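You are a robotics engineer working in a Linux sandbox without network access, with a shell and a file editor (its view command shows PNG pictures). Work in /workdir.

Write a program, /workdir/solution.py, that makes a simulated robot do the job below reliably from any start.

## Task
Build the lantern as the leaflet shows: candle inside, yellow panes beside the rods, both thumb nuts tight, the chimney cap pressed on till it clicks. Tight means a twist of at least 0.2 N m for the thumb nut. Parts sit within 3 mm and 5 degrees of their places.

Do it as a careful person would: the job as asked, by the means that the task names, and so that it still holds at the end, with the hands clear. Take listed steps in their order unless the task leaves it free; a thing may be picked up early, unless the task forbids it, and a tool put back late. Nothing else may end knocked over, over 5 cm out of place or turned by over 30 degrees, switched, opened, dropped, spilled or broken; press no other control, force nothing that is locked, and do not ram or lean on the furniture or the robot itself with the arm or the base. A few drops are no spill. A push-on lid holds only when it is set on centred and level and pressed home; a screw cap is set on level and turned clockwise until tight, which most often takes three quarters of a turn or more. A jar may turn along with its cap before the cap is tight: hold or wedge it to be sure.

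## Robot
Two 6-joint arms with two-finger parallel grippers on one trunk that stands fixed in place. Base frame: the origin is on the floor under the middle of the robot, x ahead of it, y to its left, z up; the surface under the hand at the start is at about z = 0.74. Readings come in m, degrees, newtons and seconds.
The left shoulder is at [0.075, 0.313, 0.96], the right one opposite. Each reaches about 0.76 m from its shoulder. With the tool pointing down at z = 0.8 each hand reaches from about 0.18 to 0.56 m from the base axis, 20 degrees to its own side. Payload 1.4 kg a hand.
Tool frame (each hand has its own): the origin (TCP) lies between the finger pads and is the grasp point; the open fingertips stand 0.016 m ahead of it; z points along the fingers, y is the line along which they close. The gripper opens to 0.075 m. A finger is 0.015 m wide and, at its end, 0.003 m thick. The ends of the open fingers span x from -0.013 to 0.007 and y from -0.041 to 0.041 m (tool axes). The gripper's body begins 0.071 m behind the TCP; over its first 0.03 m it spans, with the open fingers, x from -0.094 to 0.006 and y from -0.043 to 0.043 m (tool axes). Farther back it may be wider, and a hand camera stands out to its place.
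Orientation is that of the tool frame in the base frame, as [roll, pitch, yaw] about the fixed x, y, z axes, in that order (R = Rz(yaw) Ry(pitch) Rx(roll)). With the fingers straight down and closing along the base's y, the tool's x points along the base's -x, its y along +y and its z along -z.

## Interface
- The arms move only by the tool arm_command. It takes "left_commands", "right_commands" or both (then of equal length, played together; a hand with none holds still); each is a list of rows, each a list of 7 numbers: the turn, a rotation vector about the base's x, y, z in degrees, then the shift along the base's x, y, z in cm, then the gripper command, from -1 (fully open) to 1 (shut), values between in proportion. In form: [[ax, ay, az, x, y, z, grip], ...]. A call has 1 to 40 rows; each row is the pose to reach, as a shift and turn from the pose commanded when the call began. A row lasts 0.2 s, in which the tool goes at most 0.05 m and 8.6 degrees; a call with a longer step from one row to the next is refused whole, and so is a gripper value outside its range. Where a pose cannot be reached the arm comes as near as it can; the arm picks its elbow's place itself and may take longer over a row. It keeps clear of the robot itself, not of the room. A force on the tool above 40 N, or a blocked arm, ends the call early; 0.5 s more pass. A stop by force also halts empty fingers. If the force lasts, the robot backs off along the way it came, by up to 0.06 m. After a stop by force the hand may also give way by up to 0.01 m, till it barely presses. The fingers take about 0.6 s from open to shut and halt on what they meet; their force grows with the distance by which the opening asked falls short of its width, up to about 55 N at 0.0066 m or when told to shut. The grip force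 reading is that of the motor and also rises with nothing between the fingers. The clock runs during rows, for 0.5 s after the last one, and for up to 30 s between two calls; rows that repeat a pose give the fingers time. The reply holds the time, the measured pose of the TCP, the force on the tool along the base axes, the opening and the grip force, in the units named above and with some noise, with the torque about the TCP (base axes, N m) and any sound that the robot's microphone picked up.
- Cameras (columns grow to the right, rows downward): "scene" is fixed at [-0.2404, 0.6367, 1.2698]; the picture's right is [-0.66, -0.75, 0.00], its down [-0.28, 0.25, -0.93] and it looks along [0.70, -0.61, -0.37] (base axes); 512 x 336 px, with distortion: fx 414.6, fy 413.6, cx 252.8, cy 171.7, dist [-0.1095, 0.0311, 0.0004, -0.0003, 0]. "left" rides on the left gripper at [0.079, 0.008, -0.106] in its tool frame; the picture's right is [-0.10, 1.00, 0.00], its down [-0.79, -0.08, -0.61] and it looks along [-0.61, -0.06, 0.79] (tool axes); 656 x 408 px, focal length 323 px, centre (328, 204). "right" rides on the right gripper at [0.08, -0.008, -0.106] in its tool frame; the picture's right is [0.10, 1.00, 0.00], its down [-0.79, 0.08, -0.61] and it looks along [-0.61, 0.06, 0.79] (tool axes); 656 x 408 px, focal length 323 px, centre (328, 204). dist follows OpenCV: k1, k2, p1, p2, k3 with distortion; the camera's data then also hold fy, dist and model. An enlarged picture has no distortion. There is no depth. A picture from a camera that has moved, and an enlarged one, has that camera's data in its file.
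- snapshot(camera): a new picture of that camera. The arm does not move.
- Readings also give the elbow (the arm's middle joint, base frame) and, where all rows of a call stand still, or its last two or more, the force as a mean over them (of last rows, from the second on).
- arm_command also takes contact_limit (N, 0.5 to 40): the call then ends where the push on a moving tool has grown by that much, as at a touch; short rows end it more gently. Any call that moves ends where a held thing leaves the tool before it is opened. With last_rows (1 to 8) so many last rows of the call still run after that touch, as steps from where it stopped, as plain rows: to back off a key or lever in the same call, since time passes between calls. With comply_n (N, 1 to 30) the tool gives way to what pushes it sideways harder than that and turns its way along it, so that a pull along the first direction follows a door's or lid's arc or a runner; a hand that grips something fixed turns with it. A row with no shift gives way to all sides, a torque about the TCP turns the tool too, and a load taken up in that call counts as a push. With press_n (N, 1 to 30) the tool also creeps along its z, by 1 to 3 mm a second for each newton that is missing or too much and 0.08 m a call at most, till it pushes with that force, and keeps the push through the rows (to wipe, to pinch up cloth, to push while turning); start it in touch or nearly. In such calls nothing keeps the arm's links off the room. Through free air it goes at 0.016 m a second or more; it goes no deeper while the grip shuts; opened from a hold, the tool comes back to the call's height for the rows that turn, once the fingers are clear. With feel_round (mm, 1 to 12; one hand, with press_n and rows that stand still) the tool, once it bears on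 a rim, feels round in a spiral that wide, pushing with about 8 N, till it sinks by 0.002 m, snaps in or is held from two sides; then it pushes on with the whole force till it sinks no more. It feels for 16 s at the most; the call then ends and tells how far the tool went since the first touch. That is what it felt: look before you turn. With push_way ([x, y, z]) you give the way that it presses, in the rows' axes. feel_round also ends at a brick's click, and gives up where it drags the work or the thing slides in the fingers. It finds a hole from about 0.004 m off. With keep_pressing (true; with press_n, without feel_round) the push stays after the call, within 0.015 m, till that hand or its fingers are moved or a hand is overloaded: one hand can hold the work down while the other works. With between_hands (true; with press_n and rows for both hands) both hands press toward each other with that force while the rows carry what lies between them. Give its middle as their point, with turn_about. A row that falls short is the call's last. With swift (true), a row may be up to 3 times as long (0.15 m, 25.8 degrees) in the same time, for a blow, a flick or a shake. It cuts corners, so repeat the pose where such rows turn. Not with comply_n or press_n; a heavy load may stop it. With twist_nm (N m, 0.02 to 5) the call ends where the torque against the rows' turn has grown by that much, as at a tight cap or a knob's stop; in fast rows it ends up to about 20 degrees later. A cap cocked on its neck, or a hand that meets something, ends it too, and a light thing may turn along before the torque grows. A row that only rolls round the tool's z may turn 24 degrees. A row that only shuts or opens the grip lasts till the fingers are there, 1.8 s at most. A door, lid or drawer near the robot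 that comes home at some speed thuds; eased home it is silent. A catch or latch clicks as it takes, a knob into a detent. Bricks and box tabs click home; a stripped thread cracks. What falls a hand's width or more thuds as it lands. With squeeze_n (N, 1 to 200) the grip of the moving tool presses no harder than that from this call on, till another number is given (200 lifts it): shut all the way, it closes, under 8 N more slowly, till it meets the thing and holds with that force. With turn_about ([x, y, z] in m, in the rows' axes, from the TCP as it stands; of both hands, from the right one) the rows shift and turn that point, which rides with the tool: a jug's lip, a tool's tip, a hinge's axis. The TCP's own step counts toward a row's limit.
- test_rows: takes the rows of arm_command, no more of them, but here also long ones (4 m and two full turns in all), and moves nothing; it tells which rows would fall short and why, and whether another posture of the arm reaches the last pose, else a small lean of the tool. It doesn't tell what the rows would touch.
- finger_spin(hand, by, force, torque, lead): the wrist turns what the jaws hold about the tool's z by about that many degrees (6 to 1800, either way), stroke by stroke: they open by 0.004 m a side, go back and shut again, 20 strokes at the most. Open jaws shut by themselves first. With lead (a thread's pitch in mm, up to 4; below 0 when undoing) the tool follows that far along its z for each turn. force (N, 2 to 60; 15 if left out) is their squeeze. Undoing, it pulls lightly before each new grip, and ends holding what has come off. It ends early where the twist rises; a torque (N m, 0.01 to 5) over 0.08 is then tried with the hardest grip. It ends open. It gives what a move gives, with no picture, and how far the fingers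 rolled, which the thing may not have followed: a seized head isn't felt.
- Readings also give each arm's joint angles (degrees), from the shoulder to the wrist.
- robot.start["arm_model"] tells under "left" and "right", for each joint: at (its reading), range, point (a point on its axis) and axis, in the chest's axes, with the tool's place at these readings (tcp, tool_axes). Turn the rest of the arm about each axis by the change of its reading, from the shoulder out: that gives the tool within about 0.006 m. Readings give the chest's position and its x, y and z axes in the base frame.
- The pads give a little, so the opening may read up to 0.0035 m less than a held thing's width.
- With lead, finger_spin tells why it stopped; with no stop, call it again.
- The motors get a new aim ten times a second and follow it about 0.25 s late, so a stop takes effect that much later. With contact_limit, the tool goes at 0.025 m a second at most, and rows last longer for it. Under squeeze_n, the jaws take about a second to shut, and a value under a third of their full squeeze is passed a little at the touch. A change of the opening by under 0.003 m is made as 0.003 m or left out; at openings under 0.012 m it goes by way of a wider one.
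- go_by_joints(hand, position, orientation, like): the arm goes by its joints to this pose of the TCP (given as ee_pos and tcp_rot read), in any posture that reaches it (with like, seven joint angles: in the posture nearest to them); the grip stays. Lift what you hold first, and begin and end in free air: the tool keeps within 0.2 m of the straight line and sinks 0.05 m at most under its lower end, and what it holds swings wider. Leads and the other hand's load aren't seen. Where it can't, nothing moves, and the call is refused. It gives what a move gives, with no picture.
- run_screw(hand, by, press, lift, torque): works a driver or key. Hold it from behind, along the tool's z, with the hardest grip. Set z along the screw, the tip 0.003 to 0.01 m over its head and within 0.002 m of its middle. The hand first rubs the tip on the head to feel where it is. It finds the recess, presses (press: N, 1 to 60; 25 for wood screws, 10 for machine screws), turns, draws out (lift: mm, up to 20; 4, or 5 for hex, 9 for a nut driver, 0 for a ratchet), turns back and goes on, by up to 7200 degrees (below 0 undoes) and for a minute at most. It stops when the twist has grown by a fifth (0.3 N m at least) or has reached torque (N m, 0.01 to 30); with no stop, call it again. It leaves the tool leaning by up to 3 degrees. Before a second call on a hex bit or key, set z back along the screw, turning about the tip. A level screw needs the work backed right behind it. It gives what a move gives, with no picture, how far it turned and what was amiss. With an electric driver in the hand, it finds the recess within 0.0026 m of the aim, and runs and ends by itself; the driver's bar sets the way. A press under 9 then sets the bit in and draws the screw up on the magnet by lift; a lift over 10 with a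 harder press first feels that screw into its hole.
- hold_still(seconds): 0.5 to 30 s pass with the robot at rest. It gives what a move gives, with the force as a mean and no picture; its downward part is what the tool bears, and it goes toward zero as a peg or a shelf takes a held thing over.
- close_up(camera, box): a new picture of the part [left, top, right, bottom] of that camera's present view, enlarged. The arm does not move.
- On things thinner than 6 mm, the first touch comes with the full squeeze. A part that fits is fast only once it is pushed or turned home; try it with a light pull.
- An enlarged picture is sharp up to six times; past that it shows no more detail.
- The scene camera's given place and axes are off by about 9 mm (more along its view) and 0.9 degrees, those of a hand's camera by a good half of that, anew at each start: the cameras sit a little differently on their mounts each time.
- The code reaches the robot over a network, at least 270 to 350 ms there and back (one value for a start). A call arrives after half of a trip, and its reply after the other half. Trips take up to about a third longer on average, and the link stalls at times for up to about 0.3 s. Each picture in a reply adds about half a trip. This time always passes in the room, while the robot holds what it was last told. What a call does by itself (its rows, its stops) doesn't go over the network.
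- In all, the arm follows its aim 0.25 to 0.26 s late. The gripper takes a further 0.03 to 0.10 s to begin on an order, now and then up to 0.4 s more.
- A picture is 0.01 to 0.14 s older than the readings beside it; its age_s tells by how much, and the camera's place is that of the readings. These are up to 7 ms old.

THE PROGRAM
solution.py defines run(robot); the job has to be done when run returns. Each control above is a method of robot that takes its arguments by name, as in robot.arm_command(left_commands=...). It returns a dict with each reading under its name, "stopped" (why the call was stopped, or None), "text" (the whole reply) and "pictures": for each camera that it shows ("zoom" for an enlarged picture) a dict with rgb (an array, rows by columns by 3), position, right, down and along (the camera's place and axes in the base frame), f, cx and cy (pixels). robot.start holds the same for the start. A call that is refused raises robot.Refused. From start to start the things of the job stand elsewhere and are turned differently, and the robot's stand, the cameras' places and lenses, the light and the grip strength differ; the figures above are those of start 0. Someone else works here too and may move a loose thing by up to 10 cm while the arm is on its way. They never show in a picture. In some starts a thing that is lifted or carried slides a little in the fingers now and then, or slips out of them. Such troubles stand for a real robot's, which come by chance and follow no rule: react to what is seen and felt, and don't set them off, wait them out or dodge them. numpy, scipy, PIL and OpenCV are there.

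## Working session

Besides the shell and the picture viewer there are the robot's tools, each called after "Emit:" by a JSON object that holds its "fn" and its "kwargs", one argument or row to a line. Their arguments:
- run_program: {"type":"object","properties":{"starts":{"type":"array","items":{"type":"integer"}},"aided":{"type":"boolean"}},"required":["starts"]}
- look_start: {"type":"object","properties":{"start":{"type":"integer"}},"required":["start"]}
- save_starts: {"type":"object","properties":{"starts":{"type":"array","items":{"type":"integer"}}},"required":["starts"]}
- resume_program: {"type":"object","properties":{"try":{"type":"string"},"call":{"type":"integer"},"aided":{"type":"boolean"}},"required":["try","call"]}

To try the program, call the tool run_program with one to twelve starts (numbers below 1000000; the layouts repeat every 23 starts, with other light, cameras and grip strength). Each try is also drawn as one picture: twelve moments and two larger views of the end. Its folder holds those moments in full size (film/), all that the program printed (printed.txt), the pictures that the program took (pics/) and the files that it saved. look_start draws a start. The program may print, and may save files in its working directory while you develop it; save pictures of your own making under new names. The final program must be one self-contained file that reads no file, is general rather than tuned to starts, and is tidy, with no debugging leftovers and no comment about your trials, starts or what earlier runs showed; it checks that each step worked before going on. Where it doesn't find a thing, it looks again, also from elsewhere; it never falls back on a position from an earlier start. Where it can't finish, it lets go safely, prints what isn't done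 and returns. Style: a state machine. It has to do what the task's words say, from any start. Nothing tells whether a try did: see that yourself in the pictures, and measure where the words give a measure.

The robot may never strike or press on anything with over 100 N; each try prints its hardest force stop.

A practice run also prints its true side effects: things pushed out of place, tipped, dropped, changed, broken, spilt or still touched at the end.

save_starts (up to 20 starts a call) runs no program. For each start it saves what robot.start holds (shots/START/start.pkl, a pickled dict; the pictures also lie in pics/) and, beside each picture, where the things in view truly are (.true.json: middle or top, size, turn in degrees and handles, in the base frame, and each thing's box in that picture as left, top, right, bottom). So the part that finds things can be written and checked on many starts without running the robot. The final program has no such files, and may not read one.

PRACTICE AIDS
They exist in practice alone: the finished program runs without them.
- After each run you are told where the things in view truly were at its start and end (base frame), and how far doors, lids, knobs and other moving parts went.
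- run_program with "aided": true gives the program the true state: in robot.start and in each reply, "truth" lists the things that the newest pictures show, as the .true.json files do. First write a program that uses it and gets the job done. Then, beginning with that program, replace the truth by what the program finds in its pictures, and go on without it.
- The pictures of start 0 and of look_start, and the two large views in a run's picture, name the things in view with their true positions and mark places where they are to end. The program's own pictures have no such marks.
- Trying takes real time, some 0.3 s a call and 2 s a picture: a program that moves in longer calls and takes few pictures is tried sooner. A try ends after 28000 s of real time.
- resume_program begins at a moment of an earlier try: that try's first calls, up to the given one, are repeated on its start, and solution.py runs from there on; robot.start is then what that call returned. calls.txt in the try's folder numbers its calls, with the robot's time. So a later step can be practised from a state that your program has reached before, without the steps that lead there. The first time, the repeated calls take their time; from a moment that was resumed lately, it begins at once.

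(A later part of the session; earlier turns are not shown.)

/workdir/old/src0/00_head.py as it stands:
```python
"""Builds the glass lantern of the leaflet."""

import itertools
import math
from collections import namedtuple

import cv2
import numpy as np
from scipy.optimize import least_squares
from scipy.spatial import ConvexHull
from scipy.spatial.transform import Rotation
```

```bash
cd /workdir && cat src/00_head.py src/10_geometry.py src/35_parts.py src/40_vision.py
```

```text
"""Builds the glass lantern of the leaflet."""

import itertools
import math
from collections import namedtuple
from contextlib import suppress
from functools import cached_property, lru_cache

import cv2
import numpy as np
from numpy.lib.stride_tricks import sliding_window_view
from scipy.sparse.csgraph import dijkstra
from scipy.spatial import ConvexHull
from scipy.spatial.distance import cdist
from scipy.spatial.transform import Rotation

cv2.setNumThreads(1)
# ---------------------------------------------------------------- geometry
# Lengths are in metres and angles in degrees; a pose is a 4 x 4 matrix.

X, Y, Z = np.eye(3)
MM = 1e-3


def vec(*values):
    return np.array(values, float)


def length(v):
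    return float(np.linalg.norm(v))


def unit(v):
    return np.asarray(v, float) / np.linalg.norm(v, axis=-1, keepdims=True)


def level(v):
    """The horizontal part of a vector."""
    return vec(v[0], v[1], 0)


def turn(rotvec):
    """Rotation matrix of a rotation vector."""
    return cv2.Rodrigues(np.radians(np.asarray(rotvec, float)))[0]


def turn_of(R):
    """Rotation vector of a rotation matrix."""
    return Rotation.from_matrix(R[:3, :3]).as_rotvec(degrees=True)


def pose(p=(0, 0, 0), R=None):
    T = np.eye(4)
    T[:3, 3] = p
    if R is not None:
        T[:3, :3] = R
    return T


def flat_pose(x, y, z, yaw):
    return pose((x, y, z), turn(Z * yaw))


def origin(T):
    return T[:3, 3].copy()


def inverse(T):
    return pose(-T[:3, :3].T @ T[:3, 3], T[:3, :3].T)


def apply(T, points):
    return np.asarray(points, float) @ T[:3, :3].T + T[:3, 3]


def shifted(T, shift):
    return pose(T[:3, 3] + shift, T[:3, :3])


def rise(T, height):
    return shifted(T, Z * height)


def turned(T, R, about):
    """T turned by the rotation R about a point."""
    return pose(about + R @ (T[:3, 3] - about), R @ T[:3, :3])


def nudged(T, step):
    """T moved by a step (shift, then turn) along and about its own axes."""
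    return T @ pose(step[:3], turn(step[3:]))


def step_between(A, B):
    """The step that nudges A onto B."""
    D = inverse(A) @ B
    return np.r_[D[:3, 3], turn_of(D)]


def between(A, B, share):
    return nudged(A, share * step_between(A, B))


def near(A, B, shift, angle):
    step = step_between(A, B)
    return length(step[:3]) < shift and length(step[3:]) < angle


def wrap(angle, period=360.0):
    return (angle + period / 2) % period - period / 2


def heading(v):
    return math.degrees(math.atan2(v[1], v[0]))


def yaw_of(T):
    return heading(T[:3, 0])


def toward(azimuth, elevation=0.0):
    a, e = math.radians(azimuth), math.radians(elevation)
    return vec(math.cos(a) * math.cos(e), math.sin(a) * math.cos(e), math.sin(e))


def angle_between(a, b):
    return math.degrees(math.acos(np.clip(unit(a) @ unit(b), -1, 1)))


def lean_of(T):
    return angle_between(T[:3, 2], Z)


def swing(a, b):
    """The shortest rotation that takes direction a to direction b."""
    axis = np.cross(unit(a), unit(b))
    if length(axis) < 1e-9:
        axis = np.cross(a, X if abs(unit(a)[0]) < 0.9 else Y)
    return turn(unit(axis) * angle_between(a, b))


def spread(shift, angle):
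    """The covariance of a pose that is so uncertain along and about its own axes."""
    return np.diag(np.r_[np.ones(3) * shift, np.ones(3) * angle] ** 2)
# ---------------------------------------------------------------- the parts
# Each part's frame has its origin in the middle of its underside, with z up.
# The shapes are drawn in millimetres.

TABLE = 0.74
SIDES = (-1, 1)
QUARTERS = list(itertools.product(SIDES, SIDES))
RACK_ROW = (-69, -23, 23, 69)


def make_base():
    shape = Shape().stack([(94, 67, 0), (94, 67, 5)]).stack([(92, 65, 5), (92, 65, 24)])
    for i, j in QUARTERS:
        shape.loop(rectangle(7.4, 7.4, 24, (50 * i, 50 * j)))
    for i in SIDES:
        shape.lathe([(6.5, 24), (6.5, 130)], (80.1 * i, 0))
        shape.lathe([(3, 130), (3, 146)], (80.1 * i, 0), rims=(-1,))
    return shape.lathe([(23, 24), (23, 34)]).circle(19.5, 34).scaled(MM)


def make_post():
    def bar(half, taper, centre):
        tip = half - taper
        shape.stack([(tip, tip, 0), (half, half, 5), (half, half, 119), (tip, tip, 124)], centre)
    shape = Shape()
    bar(3, 0.95, (0, 0))
    for i, j in QUARTERS:
        bar(2.57, 1.08, (4.43 * i, 4.43 * j))
    return shape.scaled(MM)


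def make_pane():
    shape = Shape()
    half = (45, 0), (46.5, 2), (46.5, 103), (45, 105)
    rim = [*half, *((-x, z) for x, z in half[::-1])]
    for side in SIDES:
        shape.loop([vec(x, 1.5 * side, z) for x, z in rim])
    return shape.solid([a for a, _ in shape.lines]).scaled(MM)


def make_roof():
    shape = Shape().stack([(94, 67, 0), (94, 67, 4)]).stack([(48, 56.1, 4), (17, 17, 28.1)])
    shape.lathe([(15, 28.1), (15, 53.8)])
    shape.lathe([(11.5, 53.8), (11.5, 59.5), (10.3, 62.6)], rims=(0, 2))
    return shape.circle(4, 4, (80, 0)).circle(4, 4, (-80, 0)).scaled(MM)


def make_rack():
    shape = Shape().stack([(95, 95, 0), (95, 95, 10)])
    shape.stack([(88, 15.8, 10), (88, 15.8, 34)], (0, -66))
    for x in RACK_ROW:
        shape.loop(rectangle(8, 8, 34, (x, -66)))
        shape.stack([(7.5, 45, 10), (7.5, 45, 30)], (x, 40))
    return shape.scaled(MM)


@lru_cache(maxsize=None)
def make_hand(half, camera=False):
    """The gripper in its tool frame, for half its opening; its edges are those its camera sees."""
    shape = Shape()
    for side in SIDES:
        tip, knuckle, root, outer, heel = (
            [vec(x, side * (y + half), z) for x, y, z in corners] for corners in (
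                [(-7.7, -0.2, 14.8), (6, 0, 16), (6, 2.8, 16), (-7.7, 2.7, 14.8)],
                [(6.1, 0.3, -11.4), (6.2, 7.6, -11.4), (-28.5, 1, -11.4), (-28.5, 6, -11.4)],
                [(8.2, 20, -63.1), (8.2, 4, -63.1), (-66, 2, -55), (-70, 22, -63)],
                [(6.2, 25.2, -53.2)],
                [(-44.7, 1.3, -30.6)]))
        shape.path(heel + tip[:3] + knuckle[1:2] + outer).path(root[:2])
        shape.solid(tip + knuckle).solid(knuckle + outer + root)
    shape.solid(np.vstack([rectangle(51, max(43, half + 25), z, (-44, 0)) for z in (-65, -101)]))
    shape.solid(np.vstack([rectangle(34, 34, z, (-44, 0)) for z in (-101, -250)]))
    if camera:
        lens = pose((80, 0, -106), turn(-Y * 37.5))
        shape.solid(apply(lens, np.vstack([rectangle(22, 30, z) for z in (3, -28)])))
        shape.solid(np.vstack([rectangle(50, 12, z, (40, 0)) for z in (-122, -140)]))
    return shape.scaled(MM)


def hand_shape(opening, camera=False):
    return make_hand(round(opening / MM * 2) / 4, camera)


BASE, POST, PANE, ROOF, RACK = make_base(), make_post(), make_pane(), make_roof(), make_rack()
CANDLE = Shape().lathe([(17.5, 0), (19, 1.6), (19, 58.5), (18.4, 59.8)]).scaled(MM)
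NUT = Shape().lathe([(12.8, 5), (12.8, 15.1)]).lathe([(7, 0), (7, 5)], rims=(0,))
NUT = NUT.circle(3.3, 15.1).scaled(MM)
CAP = Shape(smooth=True).lathe([(17, 0), (17, 13.8), (12.2, 20.6), (1, 24)], rims=(0, 1, 2)).scaled(MM)
FASTENERS, THREAD, PITCH = (NUT, CAP), 6.3 * MM, 1 * MM
BOARD = Shape().stack([(110, 110, 0), (110, 110, 10)]).scaled(MM)
TRUNK = Shape().stack([(60, 120, 885), (60, 120, 1300)]).scaled(MM)
PLATFORM = Shape().stack([(150, 500, 740), (150, 500, 885)]).scaled(MM)

# How a thing looks and how it is held. spin: the turn that leaves it as it was, 0 if it is round;
# leans: the angles at which it may come to rest; weight and squeeze in newtons; hold: the point by
# which it is gripped; sides: the turn between the ways to grip it there; width: its thickness
# there; depth: how far along the fingers that point comes to lie (these in millimetres).
Kind = namedtuple("Kind", "name shape colours spin leans weight squeeze hold sides width depth")
KINDS = {row[0]: Kind(*row) for row in (
    ("base", BASE, ("green",), 180, (0,), 13, 200, (80.1, 0, 84), 15, 13, -3),
    ("rack", RACK, ("wood", "brass", "red"), 360, (0,), 5, 200, (-70, -66, 25), 180, 32, 7),
    ("board", BOARD, ("wood",), 90, (0,), 0, None, None, None, None, None),
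    ("candle", CANDLE, ("white", "grey"), 0, (0, 70, 90), 0.6, 25, (0, 0, 40), 15, 38, 6),
    ("post", POST, ("brass",), 90, (0, 90), 1.4, 200, (0, 0, 110), 90, 14, 5),
    ("red pane", PANE, ("red",), 180, (0,), 0.7, 25, (0, 0, 88), 180, 3, 5),
    ("yellow pane", PANE, ("brass",), 180, (0,), 0.7, 25, (0, 0, 88), 180, 3, 5),
    ("roof", ROOF, ("green",), 180, (0,), 1.7, 200, (0, 0, 41), 10, 30, 8),
    ("nut", NUT, ("brass",), 0, (0, 22, 52, 90, 180), 0.4, 30, (0, 0, 10), 15, 25, 10),
    ("cap", CAP, ("brass",), 0, (0, 20, 35, 90, 180), 0.5, 30, (0, 0, 8), 15, 34, 11))}
# ---------------------------------------------------------------- pictures

LINEAR = ((np.arange(256) / 255) ** 2.2).astype(np.float32)
EDGE_FLOOR = 0.025
DIRECTIONS = 8
PAD = 64

Blocker = namedtuple("Blocker", "shape pose margin")
Fit = namedtuple("Fit", "pose info share count")


class Picture:
    """A picture of a hand camera; place is the camera's pose and slack how far that may be off."""

    def __init__(self, data, place, slack=1.5 * MM):
        self.rgb = np.ascontiguousarray(np.asarray(data["rgb"])[:, :, :3])
        self.f = float(data["f"])
        self.centre = vec(data["cx"] - 0.5, data["cy"] - 0.5)
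        self.size = vec(*self.rgb.shape[1::-1])
        self.place, self.slack, self.blockers = place, slack, []
        self.clear = np.ones(self.rgb.shape[:2], np.uint8)
        self.fields = {}
        r, g, b = cv2.split(cv2.GaussianBlur(cv2.LUT(self.rgb, LINEAR), (0, 0), 0.8))
        self.tones = cv2.merge([(r + g + b) / 3, 1.2 * (r - g), 0.7 * ((r + g) / 2 - b)])
        self.brightness = cv2.GaussianBlur(self.tones[:, :, 0], (0, 0), 1.0) + 0.02

    @property
    def eye(self):
        return self.place[:3, 3]

    def local(self, points):
        return (np.asarray(points, float) - self.eye) @ self.place[:3, :3]

    def pixels(self, points):
        seen = self.local(points)
        return seen[..., :2] / np.maximum(seen[..., 2:], 1e-3) * self.f + self.centre

    def rays(self, pixels):
        flat = (np.asarray(pixels, float) - self.centre) / self.f
        return np.concatenate([flat, np.ones_like(flat[..., :1])], axis=-1) @ self.place[:3, :3].T

    def at_height(self, pixels, z):
        rays = self.rays(pixels)
        return self.eye + rays * (z - self.eye[2]) / np.minimum(rays[..., 2:], -1e-3)

    def outline(self, shape, T):
        """The pixels that a shape covers."""
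        mask = np.zeros_like(self.clear)
        for corners, _ in shape.solids:
            pixels = self.pixels(apply(T, corners)).clip(-2e4, 2e4)
            cv2.fillConvexPoly(mask, cv2.convexHull(pixels.round().astype(np.int32)), 1)
        return mask

    def mask_out(self, shape, T, margin):
        gap = cv2.distanceTransform(1 - self.outline(shape, T), cv2.DIST_L2, 3)
        self.clear[gap < margin] = 0

    def shows(self, pixels):
        inside = ((pixels > 3) & (pixels < self.size - 4)).all(-1)
        u, v = np.where(inside[:, None], pixels, 0).round().astype(int).T
        return inside & (self.clear[v, u] > 0)

    def edges_near(self, pixels, normals, reach, keep=3):
        """Offsets and strengths of the strongest edges along each normal."""
        pitch = max(0.5, reach / 24)
        offsets = np.arange(-reach - pitch, reach + 1.5 * pitch, pitch)
        along = normals[:, None, ::-1] * (1, -1)
        line = pixels[:, None] + normals[:, None] * offsets[:, None]
        profile = sum(sample(self.tones, line + k * along) for k in (-1.5, 0, 1.5)) / 3
        change = np.linalg.norm(np.gradient(profile, pitch, axis=1), axis=2)
        before, here, after = change[:, :-2], change[:, 1:-1], change[:, 2:]
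        strength = here / sample(self.brightness, line[:, 1:-1])
        peak = (here > before) & (here >= after) & (strength > EDGE_FLOOR)
        peak &= strength > 0.2 * strength.max(1, keepdims=True)
        bend = np.minimum(before - 2 * here + after, -1e-9)
        place = offsets[1:-1] + 0.5 * pitch * (before - after) / bend
        best = np.argsort(-strength * peak, axis=1)[:, :keep]
        return (np.take_along_axis(np.where(peak, place, 1e6), best, 1),
                np.take_along_axis(strength, best, 1))

    @cached_property
    def colours(self):
        """A mask for each material's colour."""
        r, g, b = cv2.split(np.log(cv2.GaussianBlur(self.rgb, (0, 0), 0.8).astype(np.float32) + 6))
        red, yellow = r - g + 0.03, g - b - 0.02
        brass = (yellow - np.maximum(red, 0) > 0.25) & (red > -0.2)
        grey = (np.abs(red - 0.02) < 0.17) & (np.abs(yellow - 0.05) < 0.17)
        weight = (grey & (self.clear > 0)).astype(np.float32)
        window = (int(self.f / 4),) * 2
        table = cv2.blur(g * weight, window) / (cv2.blur(weight, window) + 1e-6)
        return {"green": (red < -0.17) & (yellow > 0.03),
                "brass": brass,
                "wood": (red > 0.14) & (yellow > 0.12) & ~brass & (red - yellow < 0.2),
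                "red": (red > 0.4) & (red - yellow > 0.3),
                "grey": grey,
                "white": grey & (g > table + 0.14)}

    def redness(self, points):
        colours = sample(self.rgb, self.pixels(points)[None])[0] + 6.0
        return float(np.median(np.log(colours[:, 0] / colours[:, 1])))

    def unclaimed(self):
        """The pixels that neither the fingers nor any known thing may cover."""
        claimed = sum((self.outline(other.shape, other.pose) for other in self.blockers), 1 - self.clear)
        return cv2.dilate(claimed, np.ones((9, 9), np.uint8)) == 0

    def coloured(self, shape, T, colours, within):
        """The share of a shape's pixels within a mask that have one of the colours."""
        inside = (self.outline(shape, T) > 0) & within
        fitting = np.any([self.colours[colour][inside] for colour in colours], axis=0)
        return fitting.sum() / (inside.sum() + 10)

    @cached_property
    def edges(self):
        """Strength (0 to 1) and direction of the edge at each pixel."""
        gx = cv2.Sobel(self.tones, cv2.CV_32F, 1, 0, scale=1 / 8)
        gy = cv2.Sobel(self.tones, cv2.CV_32F, 0, 1, scale=1 / 8)
        xx, yy, xy = (np.einsum("ijk,ijk->ij", a, b) for a, b in ((gx, gx), (gy, gy), (gx, gy)))
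        strength = np.sqrt(xx + yy) / self.brightness
        strength = np.clip((strength - EDGE_FLOOR) / (3 * EDGE_FLOOR), 0, 1) * self.clear
        return strength, np.arctan2(2 * xy, xx - yy)

    def field(self, scale):
        """For each direction a shrunken map that is high on its edges and zero on average."""
        if scale not in self.fields:
            strength, doubled = self.edges
            maps = []
            for k in range(DIRECTIONS):
                m = strength * np.clip(3 * np.cos(doubled - 2 * np.pi * k / DIRECTIONS) - 1.6, 0, 1)
                if scale > 1:
                    m = cv2.dilate(m, np.ones((scale, scale), np.uint8))
                    m = cv2.resize(m, None, fx=1 / scale, fy=1 / scale, interpolation=cv2.INTER_AREA)
                m = cv2.GaussianBlur(m, (0, 0), 0.7) - 0.7 * cv2.blur(m, (11, 11))
                maps.append(np.pad(m, 2 * PAD))
            self.fields[scale] = np.array(maps, np.float32)
        return self.fields[scale]


def sample(image, pixels):
    return cv2.remap(image, pixels.astype(np.float32), None, cv2.INTER_LINEAR,
                     borderMode=cv2.BORDER_REPLICATE)


def hidden(eye, points, blockers):
    """Which of the points something hides."""
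    covered = np.zeros(len(points), bool)
    for other in blockers:
        back = inverse(other.pose)
        covered |= other.shape.hides(apply(back, eye), apply(back, points), other.margin)
    return covered


def facing_edges(picture, shape, T, spacing=6.0):
    """Points and directions (in the shape's frame) of the edges that nothing hides."""
    eye = apply(inverse(T), picture.eye)
    points, ways = shape.samples(eye, spacing * length(shape.middle - eye) / picture.f)
    beyond = 2 * points - eye if shape.smooth else points
    keep = ~shape.hides(eye, beyond, -0.12 * MM) & (picture.local(apply(T, points))[:, 2] > 0.02)
    keep &= np.abs((ways * unit(points - eye)).sum(1)) < 0.985
    points, ways = points[keep], ways[keep]
    keep = ~hidden(picture.eye, apply(T, points), picture.blockers)
    return points[keep], ways[keep]


def edge_pixels(picture, T, points, ways):
    pixels = picture.pixels(apply(T, points))
    along = unit(picture.pixels(apply(T, points + 1e-4 * ways)) - pixels + 1e-12)
    return pixels, along[:, ::-1] * (1, -1)


def search(picture, shape, guesses, reach, scale=2, keep_height=True):
    """Slide each guessed pose over the picture by up to reach pixels; gives (score, pose) each."""
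    span = int(np.clip(reach / scale, 1, PAD))
    windows = sliding_window_view(picture.field(scale), (2 * span + 1,) * 2, axis=(1, 2))
    found = []
    for T in guesses:
        points, ways = facing_edges(picture, shape, T, spacing=3.0 * scale)
        pixels, normals = edge_pixels(picture, T, points, ways)
        near = ((pixels > -span * scale) & (pixels < picture.size + (span - 2) * scale)).all(1)
        if near.sum() < 8:
            found.append((0.0, T))
            continue
        u, v = ((pixels[near] + 0.5) / scale + 2 * PAD - span).astype(int).T
        k = np.round(np.arctan2(*normals[near].T[::-1]) / np.pi * DIRECTIONS).astype(int)
        scores = windows[k % DIRECTIONS, v, u].sum(0) / len(points)
        row, column = np.unravel_index(scores.argmax(), scores.shape)
        middle = apply(T, shape.middle)
        pixel = picture.pixels(middle) + (vec(column, row) - span) * scale
        if keep_height:
            moved = shifted(T, picture.at_height(pixel, middle[2]) - middle)
        else:
            moved = turned(T, swing(middle - picture.eye, picture.rays(pixel)), picture.eye)
        found.append((float(scores.max()), moved))
    return found


def best_first(found):
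    return sorted(found, key=lambda entry: -entry[0])


class EdgeMatch:
    """A shape's edge points paired with the edges that one picture shows near them."""

    def __init__(self, picture, shape, T, reach):
        points, ways = facing_edges(picture, shape, T)
        pixels, normals = edge_pixels(picture, T, points, ways)
        shown = picture.shows(pixels)
        self.picture, self.points, self.normals = picture, points[shown], normals[shown]
        self.targets = self.strengths = np.zeros((0, 1))
        if shown.any():
            offsets, self.strengths = picture.edges_near(pixels[shown], self.normals, reach)
            self.targets = (pixels * normals).sum(1)[shown, None] + offsets

    def misses(self, T):
        """For each point the distance to the nearest edge, and how clear that edge is."""
        here = (self.picture.pixels(apply(T, self.points)) * self.normals).sum(1)
        gaps = self.targets - here[:, None]
        nearest = np.arange(len(gaps)), np.abs(gaps).argmin(1)
        return gaps[nearest], np.minimum(self.strengths[nearest] / (3 * EDGE_FLOOR), 1)

    def hits(self, T):
        misses, clarity = self.misses(T)
        return clarity * np.clip(2 - np.abs(misses), 0, 1)

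    def rates(self, T):
        """Pixels that each point moves along its normal for a unit step of the pose."""
        seen = self.picture.local(apply(T, self.points))
        inward = -(self.normals * seen[:, :2]).sum(1) / seen[:, 2]
        push = np.column_stack([self.normals, inward]) * self.picture.f / seen[:, 2:]
        push = push @ self.picture.place[:3, :3].T @ T[:3, :3]
        return np.hstack([push, np.radians(np.cross(self.points, push))])

    def equations(self, T, width):
        rates, (misses, clarity) = self.rates(T), self.misses(T)
        weights = clarity / (1 + (misses / width) ** 2) ** 2 / max(width, 1.5) ** 2
        return rates.T @ (rates * weights[:, None]), rates.T @ (weights * misses)


def firmness(picture, shape, T):
    """How firmly a picture binds a pose, given its camera's slack and the doubt in its depth."""
    sight = apply(inverse(T), picture.eye) - shape.middle
    doubt = spread(picture.slack, 0.1 + 100 * picture.slack)
    doubt[:3, :3] += np.outer(sight, sight) * (0.12 * MM / shape.radius) ** 2
    return np.linalg.inv(doubt)


def fit_edges(pictures, shape, T, doubt, starts=None, reaches=(10, 5, 3)):
    """Refine the pose T, whose covariance is doubt, so that the shape's edges meet those in the
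    pictures; starts may tell for each picture about where it shows the shape."""
    prior, stiffness = T, np.linalg.inv(doubt)
    firm = [firmness(picture, shape, T) for picture in pictures]
    slips = [step_between(T, start) for start in starts or [T] * len(pictures)]
    for reach in reaches:
        matches = [EdgeMatch(picture, shape, nudged(T, slip), reach)
                   for picture, slip in zip(pictures, slips)]
        for width in np.geomspace(reach * 0.7, max(0.7, reach * 0.2), 5):
            info, pull, parts = np.zeros((6, 6)), stiffness @ step_between(T, prior), []
            for match, slip, C in zip(matches, slips, firm):
                H, b = match.equations(nudged(T, slip), width)
                give, b = np.linalg.inv(H + C), b + H @ slip
                info, pull = info + C @ give @ H, pull + C @ give @ b
                parts.append((give @ b, give @ H))
            step = np.linalg.solve(info + stiffness, pull)
            T, slips = nudged(T, step), [a - B @ step for a, B in parts]
    hits = np.concatenate([m.hits(nudged(T, slip)) for m, slip in zip(matches, slips)])
    return Fit(T, info, float(hits.sum() / max(len(hits), 1)), len(hits))


def locate(picture, shape, T, doubt, enough=0.88, rounds=3):
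    """The best fit of a shape near the pose T, starting from many poses within the doubt."""
    best = fit_edges([picture], shape, T, doubt, reaches=(10, 6, 4, 3))
    steps = np.random.default_rng(0).standard_normal((rounds, 24, 6)) @ np.linalg.cholesky(doubt).T
    middle = apply(T, shape.middle)
    scatter = picture.pixels([apply(nudged(T, step), shape.middle) for step in steps[0]])
    reach = np.clip(3.2 * (scatter - picture.pixels(middle)).std(0).max(), 8, 150)
    scale = int(np.clip(shape.radius * picture.f / length(middle - picture.eye) / 40, 1, 4))
    for number, batch in enumerate(steps):
        if best.share > enough:
            break
        centre = best.pose if number % 2 else T
        guesses = [nudged(centre, step * (0.5 if number % 2 else 1.3)) for step in batch]
        aim = apply(centre, shape.middle) - picture.eye
        guesses = [turned(G, swing(apply(G, shape.middle) - picture.eye, aim), picture.eye)
                   for G in [centre, *guesses]]
        for _, start in best_first(search(picture, shape, guesses, reach, scale, False))[:3]:
            fit = fit_edges([picture], shape, T, doubt, [start], (3 * scale + 2, 2 * scale + 2, 4, 3))
            best = max(best, fit, key=lambda f: merit(f, T, doubt))
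    return best


def merit(fit, T, doubt):
    """A fit's share, less a little if it is far from what was expected or rests on few edges."""
    step = step_between(T, fit.pose)
    return fit.share - 0.002 * step @ np.linalg.solve(doubt, step) - 3 / (fit.count + 3)
```

```bash
cd /workdir && cat src/55_arm.py src/60_workplace.py
```

```text
# ---------------------------------------------------------------- the arms


class Trouble(Exception):
    """A step went wrong in a way that another attempt may put right."""


Lens = namedtuple("Lens", "size f centre")


def read_tool(reply, hand):
    R = Rotation.from_euler("xyz", reply[f"{hand}_tcp_rot"], degrees=True).as_matrix()
    return pose(reply[f"{hand}_ee_pos"], R)


def read_camera(data):
    axes = np.column_stack([data["right"], data["down"], data["along"]])
    return pose(data["position"], Rotation.from_matrix(axes).as_matrix())


class Arm:
    """One arm. Its joints are springs with friction: forces are made by aiming past the wanted
    angles, and a fading shake frees the joints where the tool has to stand exactly."""

    SHAKE = vec(1, 1, -1, 1, 1, 1)
    FADE = (1, -0.85, 0.7, -0.6, 0.5, -0.4, 0.3, -0.2, 0.1, 0)
    FRICTION = vec(0.15, 0.6, 0.2, 0.2, 0.1, 0.1)
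    GENTLY = 0.5
    OPEN = 75 * MM

    def __init__(self, robot, hand, calibration):
        self.robot, self.hand, self.calibration = robot, hand, calibration
        self.held, self.busy_with, self.grip = None, None, -1.0
        data = robot.start["pictures"][hand]
        self.lens = Lens(vec(*np.shape(data["rgb"])[1::-1]), data["f"], vec(data["cx"], data["cy"]))
        self.read(robot.start)
        self.take_stock()

    def read(self, reply):
        self.q = backward(self.hand, read_tool(reply, self.hand))
        self.opening, self.moment = reply[f"{self.hand}_opening"], reply[f"{self.hand}_moment"]

    def take_stock(self):
        """Go on from the measured pose."""
        self.goal, self.commanded = self.q, forward(self.hand, self.q)

    @property
    def pose(self):
        return self.calibration.tool(self.hand, self.q)

    @property
    def aimed(self):
        """The pose that the tool was last sent to."""
        return self.calibration.tool(self.hand, self.goal)

    @property
    def camera(self):
        return self.calibration.camera(self.hand, self.q)

    @property
    def shape(self):
        return hand_shape(self.opening, True)

    def joints(self, T):
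        return self.calibration.joints(self.hand, T)

    def room(self, T):
        return joint_room(self.joints(T))

    def aim(self, q, push=(0, 0, 0), at=(0, 0, 0)):
        """The pose to command so that at the angles q the tool bears its load and pushes."""
        torques = joint_torques(self.hand, q, push, at)
        if self.held:
            centre = apply(self.held.local, self.held.shape.middle)
            torques += joint_torques(self.hand, q, Z * self.held.kind.weight, centre)
        return forward(self.hand, np.clip(q + torques / JOINT_SPRING, JOINT_LOW, JOINT_HIGH))

    def row(self, aim, start):
        rotation = turn_of(aim[:3, :3] @ start[:3, :3].T)
        return [float(v) for v in (*rotation, *100 * (origin(aim) - origin(start)), self.grip)]

    def play(self, joints, push=(0, 0, 0), at=(0, 0, 0), **options):
        self.goal = joints[-1]
        return send({self: [self.aim(q, push, at) for q in joints]}, **options)

    def line(self, T, stride, start=None):
        """Joint angles along a straight line, a stride apart."""
        start = self.aimed if start is None else start
        step = step_between(start, T)
        count = int(max(length(step[:3]), length(step[3:]) * 4 * MM) / stride) + 1
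        return [self.joints(between(start, T, (k + 1) / count)) for k in range(count)]

    def move(self, T, stride=15 * MM, **options):
        """Go straight to a pose, leading each joint by what its friction would hold it back."""
        joints = self.line(T, stride)
        lead = self.FRICTION * np.clip((joints[-1] - self.q) / 0.5, -1, 1)
        self.play([q + lead for q in joints], **options)
        self.goal = joints[-1]

    def settle(self, lead_in, size=1.0, **options):
        """Go along the joint angles and come to rest exactly on the last; for free air only."""
        q = lead_in[-1]
        self.play([*lead_in, *(q + size * f * self.SHAKE for f in self.FADE)], **options)
        miss = self.q - q
        trust = np.clip(np.abs(miss).max() / 0.3 - 0.3, 0.2, 1)
        self.commanded = forward(self.hand, backward(self.hand, self.commanded) + trust * miss)
        return length(origin(self.pose) - origin(self.aimed))

    def twist(self, joints, **options):
        """Turn what is gripped along the joint angles, bearing lightly on it; gives the torque felt."""
        self.play(joints, -2 * Z, **options)
        return self.moment[2]

    def grips(self, kind):
        """Whether the fingers are shut on something as thick as this kind of thing."""
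        return self.grip > 0.99 and max(kind.width - 4, kind.width / 2) < self.opening / MM < kind.width + 3

    def grip_for(self, opening):
        return float(np.clip(1 - 2 * opening / self.OPEN, -1, 1))

    def set_fingers(self, opening, **options):
        self.grip = self.grip_for(opening)
        self.play([self.goal], **options)

    def shut(self, squeeze):
        self.set_fingers(0, squeeze_n=squeeze)
        self.play([self.goal] * 2)


def send(moves, **options):
    """Command each arm's list of poses, all arms together; gives the last reply."""
    arms, longest = list(moves), vec(0.045, 7.5) * (3 if options.get("swift") else 1)
    stages = [[arm.commanded for arm in arms]]
    for aims in zip(*moves.values()):
        pairs = list(zip(stages[-1], aims))
        steps = np.array([step_between(*pair) for pair in pairs]).reshape(-1, 2, 3)
        count = int((np.linalg.norm(steps, axis=2) / longest).max()) + 1
        stages += [[between(*pair, (k + 1) / count) for pair in pairs] for k in range(count)]
    while len(stages) > 1:
        rows = np.array([[arm.row(aim, arm.commanded) for arm, aim in zip(arms, aims)]
                         for aims in stages[1:41]])
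        count = int((np.linalg.norm(rows[:, :, :3], axis=2).max(1) < 175).cumprod().sum())
        commands = {f"{arm.hand}_commands": rows[:count, k].tolist() for k, arm in enumerate(arms)}
        reply, stages = arms[0].robot.arm_command(**commands, **options), stages[count:]
        stopped = reply["stopped"] or next((key for key in reply if "out of reach" in key), None)
        for arm, aim in zip(arms, stages[0]):
            arm.commanded = aim
            arm.read(reply)
            if stopped:
                arm.take_stock()
        if stopped:
            raise Trouble(stopped)
    return reply
# ---------------------------------------------------------------- the workplace

# Ways to look at something: heading, steepness, distance, and the camera's roll and pan.
VIEWS = np.array(list(itertools.product(
    range(-120, 121, 15), range(22, 90, 8), (0.8, 1, 1.2, 1.45, 1.75), range(-70, 71, 35), (-22, 0, 22))))


class Thing:
    """A part or a fixture; it rides on its parent, which may be another thing or an arm."""

    def __init__(self, kind, T, parent=None):
        self.kind, self.shape = kind, kind.shape
        self.parent, self.local, self.slot = parent, T, None
        self.fitted = self.lost = False
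        self.fast = self.shape not in FASTENERS

    @property
    def pose(self):
        return self.local if self.parent is None else self.parent.pose @ self.local

    @property
    def centre(self):
        return apply(self.pose, self.shape.middle)

    def put(self, T, parent=None):
        self.local, self.parent = T if parent is None else inverse(parent.pose) @ T, parent


class Workplace:
    """The two arms and the things that are known to be around them; plans moves between them."""

    MARGIN, LIMBS_APART = 22 * MM, 140 * MM
    CLEAR_SIGHT = 20.0

    def __init__(self, robot):
        self.robot = robot
        self.calibration = Calibration({
            hand: inverse(read_tool(robot.start, hand)) @ read_camera(robot.start["pictures"][hand])
            for hand in ROOTS})
        self.left, self.right = self.arms = [Arm(robot, hand, self.calibration) for hand in ROOTS]
        self.things, self.setbacks, self.chance = [], 0, np.random.default_rng(0)

    def other(self, arm):
        return self.right if arm is self.left else self.left

    def named(self, name):
        return [thing for thing in self.things if thing.kind.name == name]

    @property
    def base(self):
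        return self.named("base")[0]

    @property
    def rack(self):
        return self.named("rack")[0]

    def group(self, thing):
        """A thing with all that rides on it."""
        return [other for other in self.things if thing in (other, other.parent)]

    def whole(self, thing):
        """What a thing stands in, or else the thing itself."""
        return thing.parent if thing.parent in self.things else thing

    def obstacles(self, *ignored):
        return [Blocker(PLATFORM, np.eye(4), 10 * MM), Blocker(TRUNK, np.eye(4), 0),
                *(Blocker(thing.shape, thing.pose, 0) for thing in self.things if thing not in ignored)]

    def other_hand(self, arm):
        other = self.other(arm)
        return Blocker(other.shape, other.pose, 30 * MM)

    def gap(self, bodies, T, obstacles, limit=MARGIN):
        """How far bodies (shape and pose on the tool) stay from everything, the tool being at T."""
        gap = limit
        for shape, local in bodies:
            place = T @ local
            gap = min(gap, apply(place, shape.corners)[:, 2].min() - TABLE)
            for other in obstacles:
                reach = max(gap, 1 * MM) + other.margin
                gap = min(gap, gap_between(shape, place, other.shape, other.pose, reach) - other.margin)
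        return gap

    def elbow_room(self, arm, q, beside):
        """How far an arm at the angles q stays from the other arm at the angles beside."""
        return cdist(limbs(arm.hand, q), limbs(self.other(arm).hand, beside)).min() - self.LIMBS_APART

    @staticmethod
    def bodies(arm):
        return [(arm.shape, np.eye(4))] + ([(arm.held.shape, arm.held.local)] if arm.held else [])

    def route(self, arm, goal):
        """Joint angles that take the tool to the goal, clear of everything; None if no way is found."""
        bodies, obstacles = self.bodies(arm), [*self.obstacles(arm.held), self.other_hand(arm)]
        first, last, ends = arm.goal, arm.joints(goal), [arm.aimed, goal]

        def clearance(q, T):
            return min(self.gap(bodies, T, obstacles), self.elbow_room(arm, q, self.other(arm).q))

        end_gaps = [clearance(q, T) - 3 * MM for q, T in zip((first, last), ends)]
        if end_gaps[1] < -3 * MM:
            return None
        lowest = min(T[2, 3] for T in ends) - 5 * MM

        def free(q):
            T = self.calibration.tool(arm.hand, q)
            needed = min(self.MARGIN, *(gap + 0.15 * length(origin(T) - origin(end))
                                        for gap, end in zip(end_gaps, ends)))
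            return T[2, 3] > lowest and T[0, 3] < 0.72 and clearance(q, T) > needed - 0.1 * MM

        stops = [arm.joints(rise(T, height)) for T in ends for height in (0.02, 0.04, 0.07, 0.1, 0.15)]
        stops += [first + share * (last - first) + self.chance.normal((0, -0.5, -0.3, 0, 0, 0)) * size
                  for share, size in itertools.product((0, 0.5, 1), np.geomspace(4, 30, 40))]
        return shortest_way(np.vstack([first, last, np.clip(stops, JOINT_LOW + 2, JOINT_HIGH - 2)]), free)

    def travel(self, arm, T, exact=False, ask_way=True):
        if not exact and near(arm.aimed, T, 5 * MM, 2):
            return
        path = self.route(arm, T)
        if path is None and ask_way:
            self.park(self.other(arm))
            path = self.route(arm, T)
        if path is None:
            raise Trouble(f"no free way for the {arm.hand} arm")
        if exact:
            arm.settle(path)
        else:
            arm.play(path)

    def park(self, arm):
        self.travel(arm, pose((0.29, ROOTS[arm.hand][1], 1.04), tool_axes(0, 20)), ask_way=False)

    def vantage(self, arm, subject, points, distance, elevation, azimuth=None, tried=(), beside=()):
        """A pose of the tool from which its camera shows the points, unlike the views tried and
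        clear of the other hand at the poses beside. After setbacks the choice varies."""
        target, mount = points.mean(0), self.calibration.mount(arm.hand)
        if azimuth is None:
            azimuth = heading(target - ROOTS[arm.hand])
        turned_by, steep, stretch, roll, pan = VIEWS.T
        sights = np.array([toward(*angles) for angles in zip(azimuth + turned_by, -steep)])
        costs = np.square([turned_by / 35, (steep - elevation) / 16, np.log(stretch) / 0.3, roll / 45, pan / 16]).sum(0)
        costs += sum(8 * np.exp((sights @ old - 1) / 0.06) for old in tried)
        costs += self.chance.random(len(VIEWS)) * min(2 * self.setbacks, 6)
        other = self.other(arm)
        bodies, postures = self.bodies(arm), [other.joints(T) for T in beside]
        obstacles = [*self.obstacles(arm.held), *(Blocker(other.shape, T, 15 * MM) for T in beside)]
        blockers = [*self.blockers(arm, subject)[1:], *(Blocker(other.shape, T, 0) for T in beside[:1])]
        foreground = np.array([(target[0] - 0.07, target[1], TABLE)])
        best, least = None, math.inf
        for k in np.argsort(costs):
            if costs[k] >= least:
                break
            sight, eye = sights[k], target - sights[k] * distance * stretch[k]
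            R = turn(sight * roll[k]) @ tool_axes(heading(sight), 90 - steep[k] - self.CLEAR_SIGHT)
            R = R @ turn(mount[:3, 1] * pan[k])
            T = pose(eye - R @ origin(mount), R)
            q = arm.joints(T)
            room = min([0.03, *(self.elbow_room(arm, q, posture) for posture in postures)]) if joint_room(q) > 5 else 0
            if room > 0.015:
                room = self.gap(bodies, T, obstacles, room)
            if room > 0.015:
                cost = (costs[k] + 300 * (0.03 - room) + 12 * hidden(eye, points, blockers).mean()
                        + 6 * PLATFORM.hides(eye, foreground, 0)[0])
                if cost < least:
                    best, least = T, cost
                    self.view_cost = cost, VIEWS[k]  #DBG
        if best is None:
            raise Trouble(f"no place for the {arm.hand} arm to look from")
        return best

    def blockers(self, arm, subject):
        """What may hide the subject's things from an arm's camera."""
        other = self.other(arm)
        return [Blocker(other.shape, other.pose, 6 * MM), Blocker(PLATFORM, np.eye(4), 8 * MM),
                *(Blocker(thing.shape, thing.pose, 1 * MM) for thing in self.things
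                  if thing not in subject and thing.shape is not BOARD)]

    def look(self, arm, points=None, most=4.0):
        """A picture from the arm's camera, enlarged as far as the points stay in it."""
        if points is None:
            data = self.robot.snapshot(camera=arm.hand)["pictures"][arm.hand]
        else:
            box = zoom_box(arm.lens, arm.camera, points, most)
            data = self.robot.close_up(camera=arm.hand, box=box)["pictures"]["zoom"]
        given = self.calibration.given_mounts[arm.hand]
        arm.q = backward(arm.hand, read_camera(data) @ inverse(given))
        picture = Picture(data, arm.camera)
        picture.mask_out(hand_shape(arm.opening), arm.pose, picture.f / 60)
        picture.tag = (arm.hand, self.robot.calls, arm.q)  #DBG
        return picture


def shortest_way(stops, free):
    """The shortest way from the first of these joint angles to the second, by way of any others."""
    strides = (stops[:, None] - stops) / JOINT_STRIDE
    costs, counts = np.linalg.norm(strides, axis=2) + 1, np.abs(strides).max(2).astype(int) + 1

    @lru_cache(maxsize=None)
    def passable(a, b):
        steps = np.linspace(stops[a], stops[b], 2 * counts[a, b] + 1)[1:-1]
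        return all(free(steps[k]) for k in np.argsort((np.arange(len(steps)) * 0.618 + 0.5) % 1))

    for stop in range(2, len(stops)):
        if not passable(0, 1) and not free(stops[stop]):
            costs[stop] = costs[:, stop] = np.inf
    for _ in range(500):
        onward, legs = dijkstra(costs, indices=1, return_predecessors=True)[1], []
        if onward[0] < 0:
            break
        while not legs or legs[-1][1] != 1:
            start = legs[-1][1] if legs else 0
            legs.append((start, onward[start]))
        blocked = next((leg for leg in legs if not passable(*leg)), None)
        if blocked is None:
            return [q for a, b in legs for q in np.linspace(stops[a], stops[b], counts[a, b] + 1)][1:]
        costs[blocked] = costs[blocked[::-1]] = np.inf
    return None


def zoom_box(lens, place, points, most):
    size, seen = lens.size, apply(inverse(place), points)
    pixels = seen[:, :2] / np.maximum(seen[:, 2:], 0.02) * lens.f + lens.centre
    low, high = np.clip(pixels.min(0) - 14, 0, size), np.clip(pixels.max(0) + 14, 0, size)
    half = size / 2 * np.clip(((high - low) / size).max(), 1 / most, 0.98)
    middle = np.clip((low + high) / 2, half, size - half)
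    return [float(v) for v in (*(middle - half), *(middle + half))]
```

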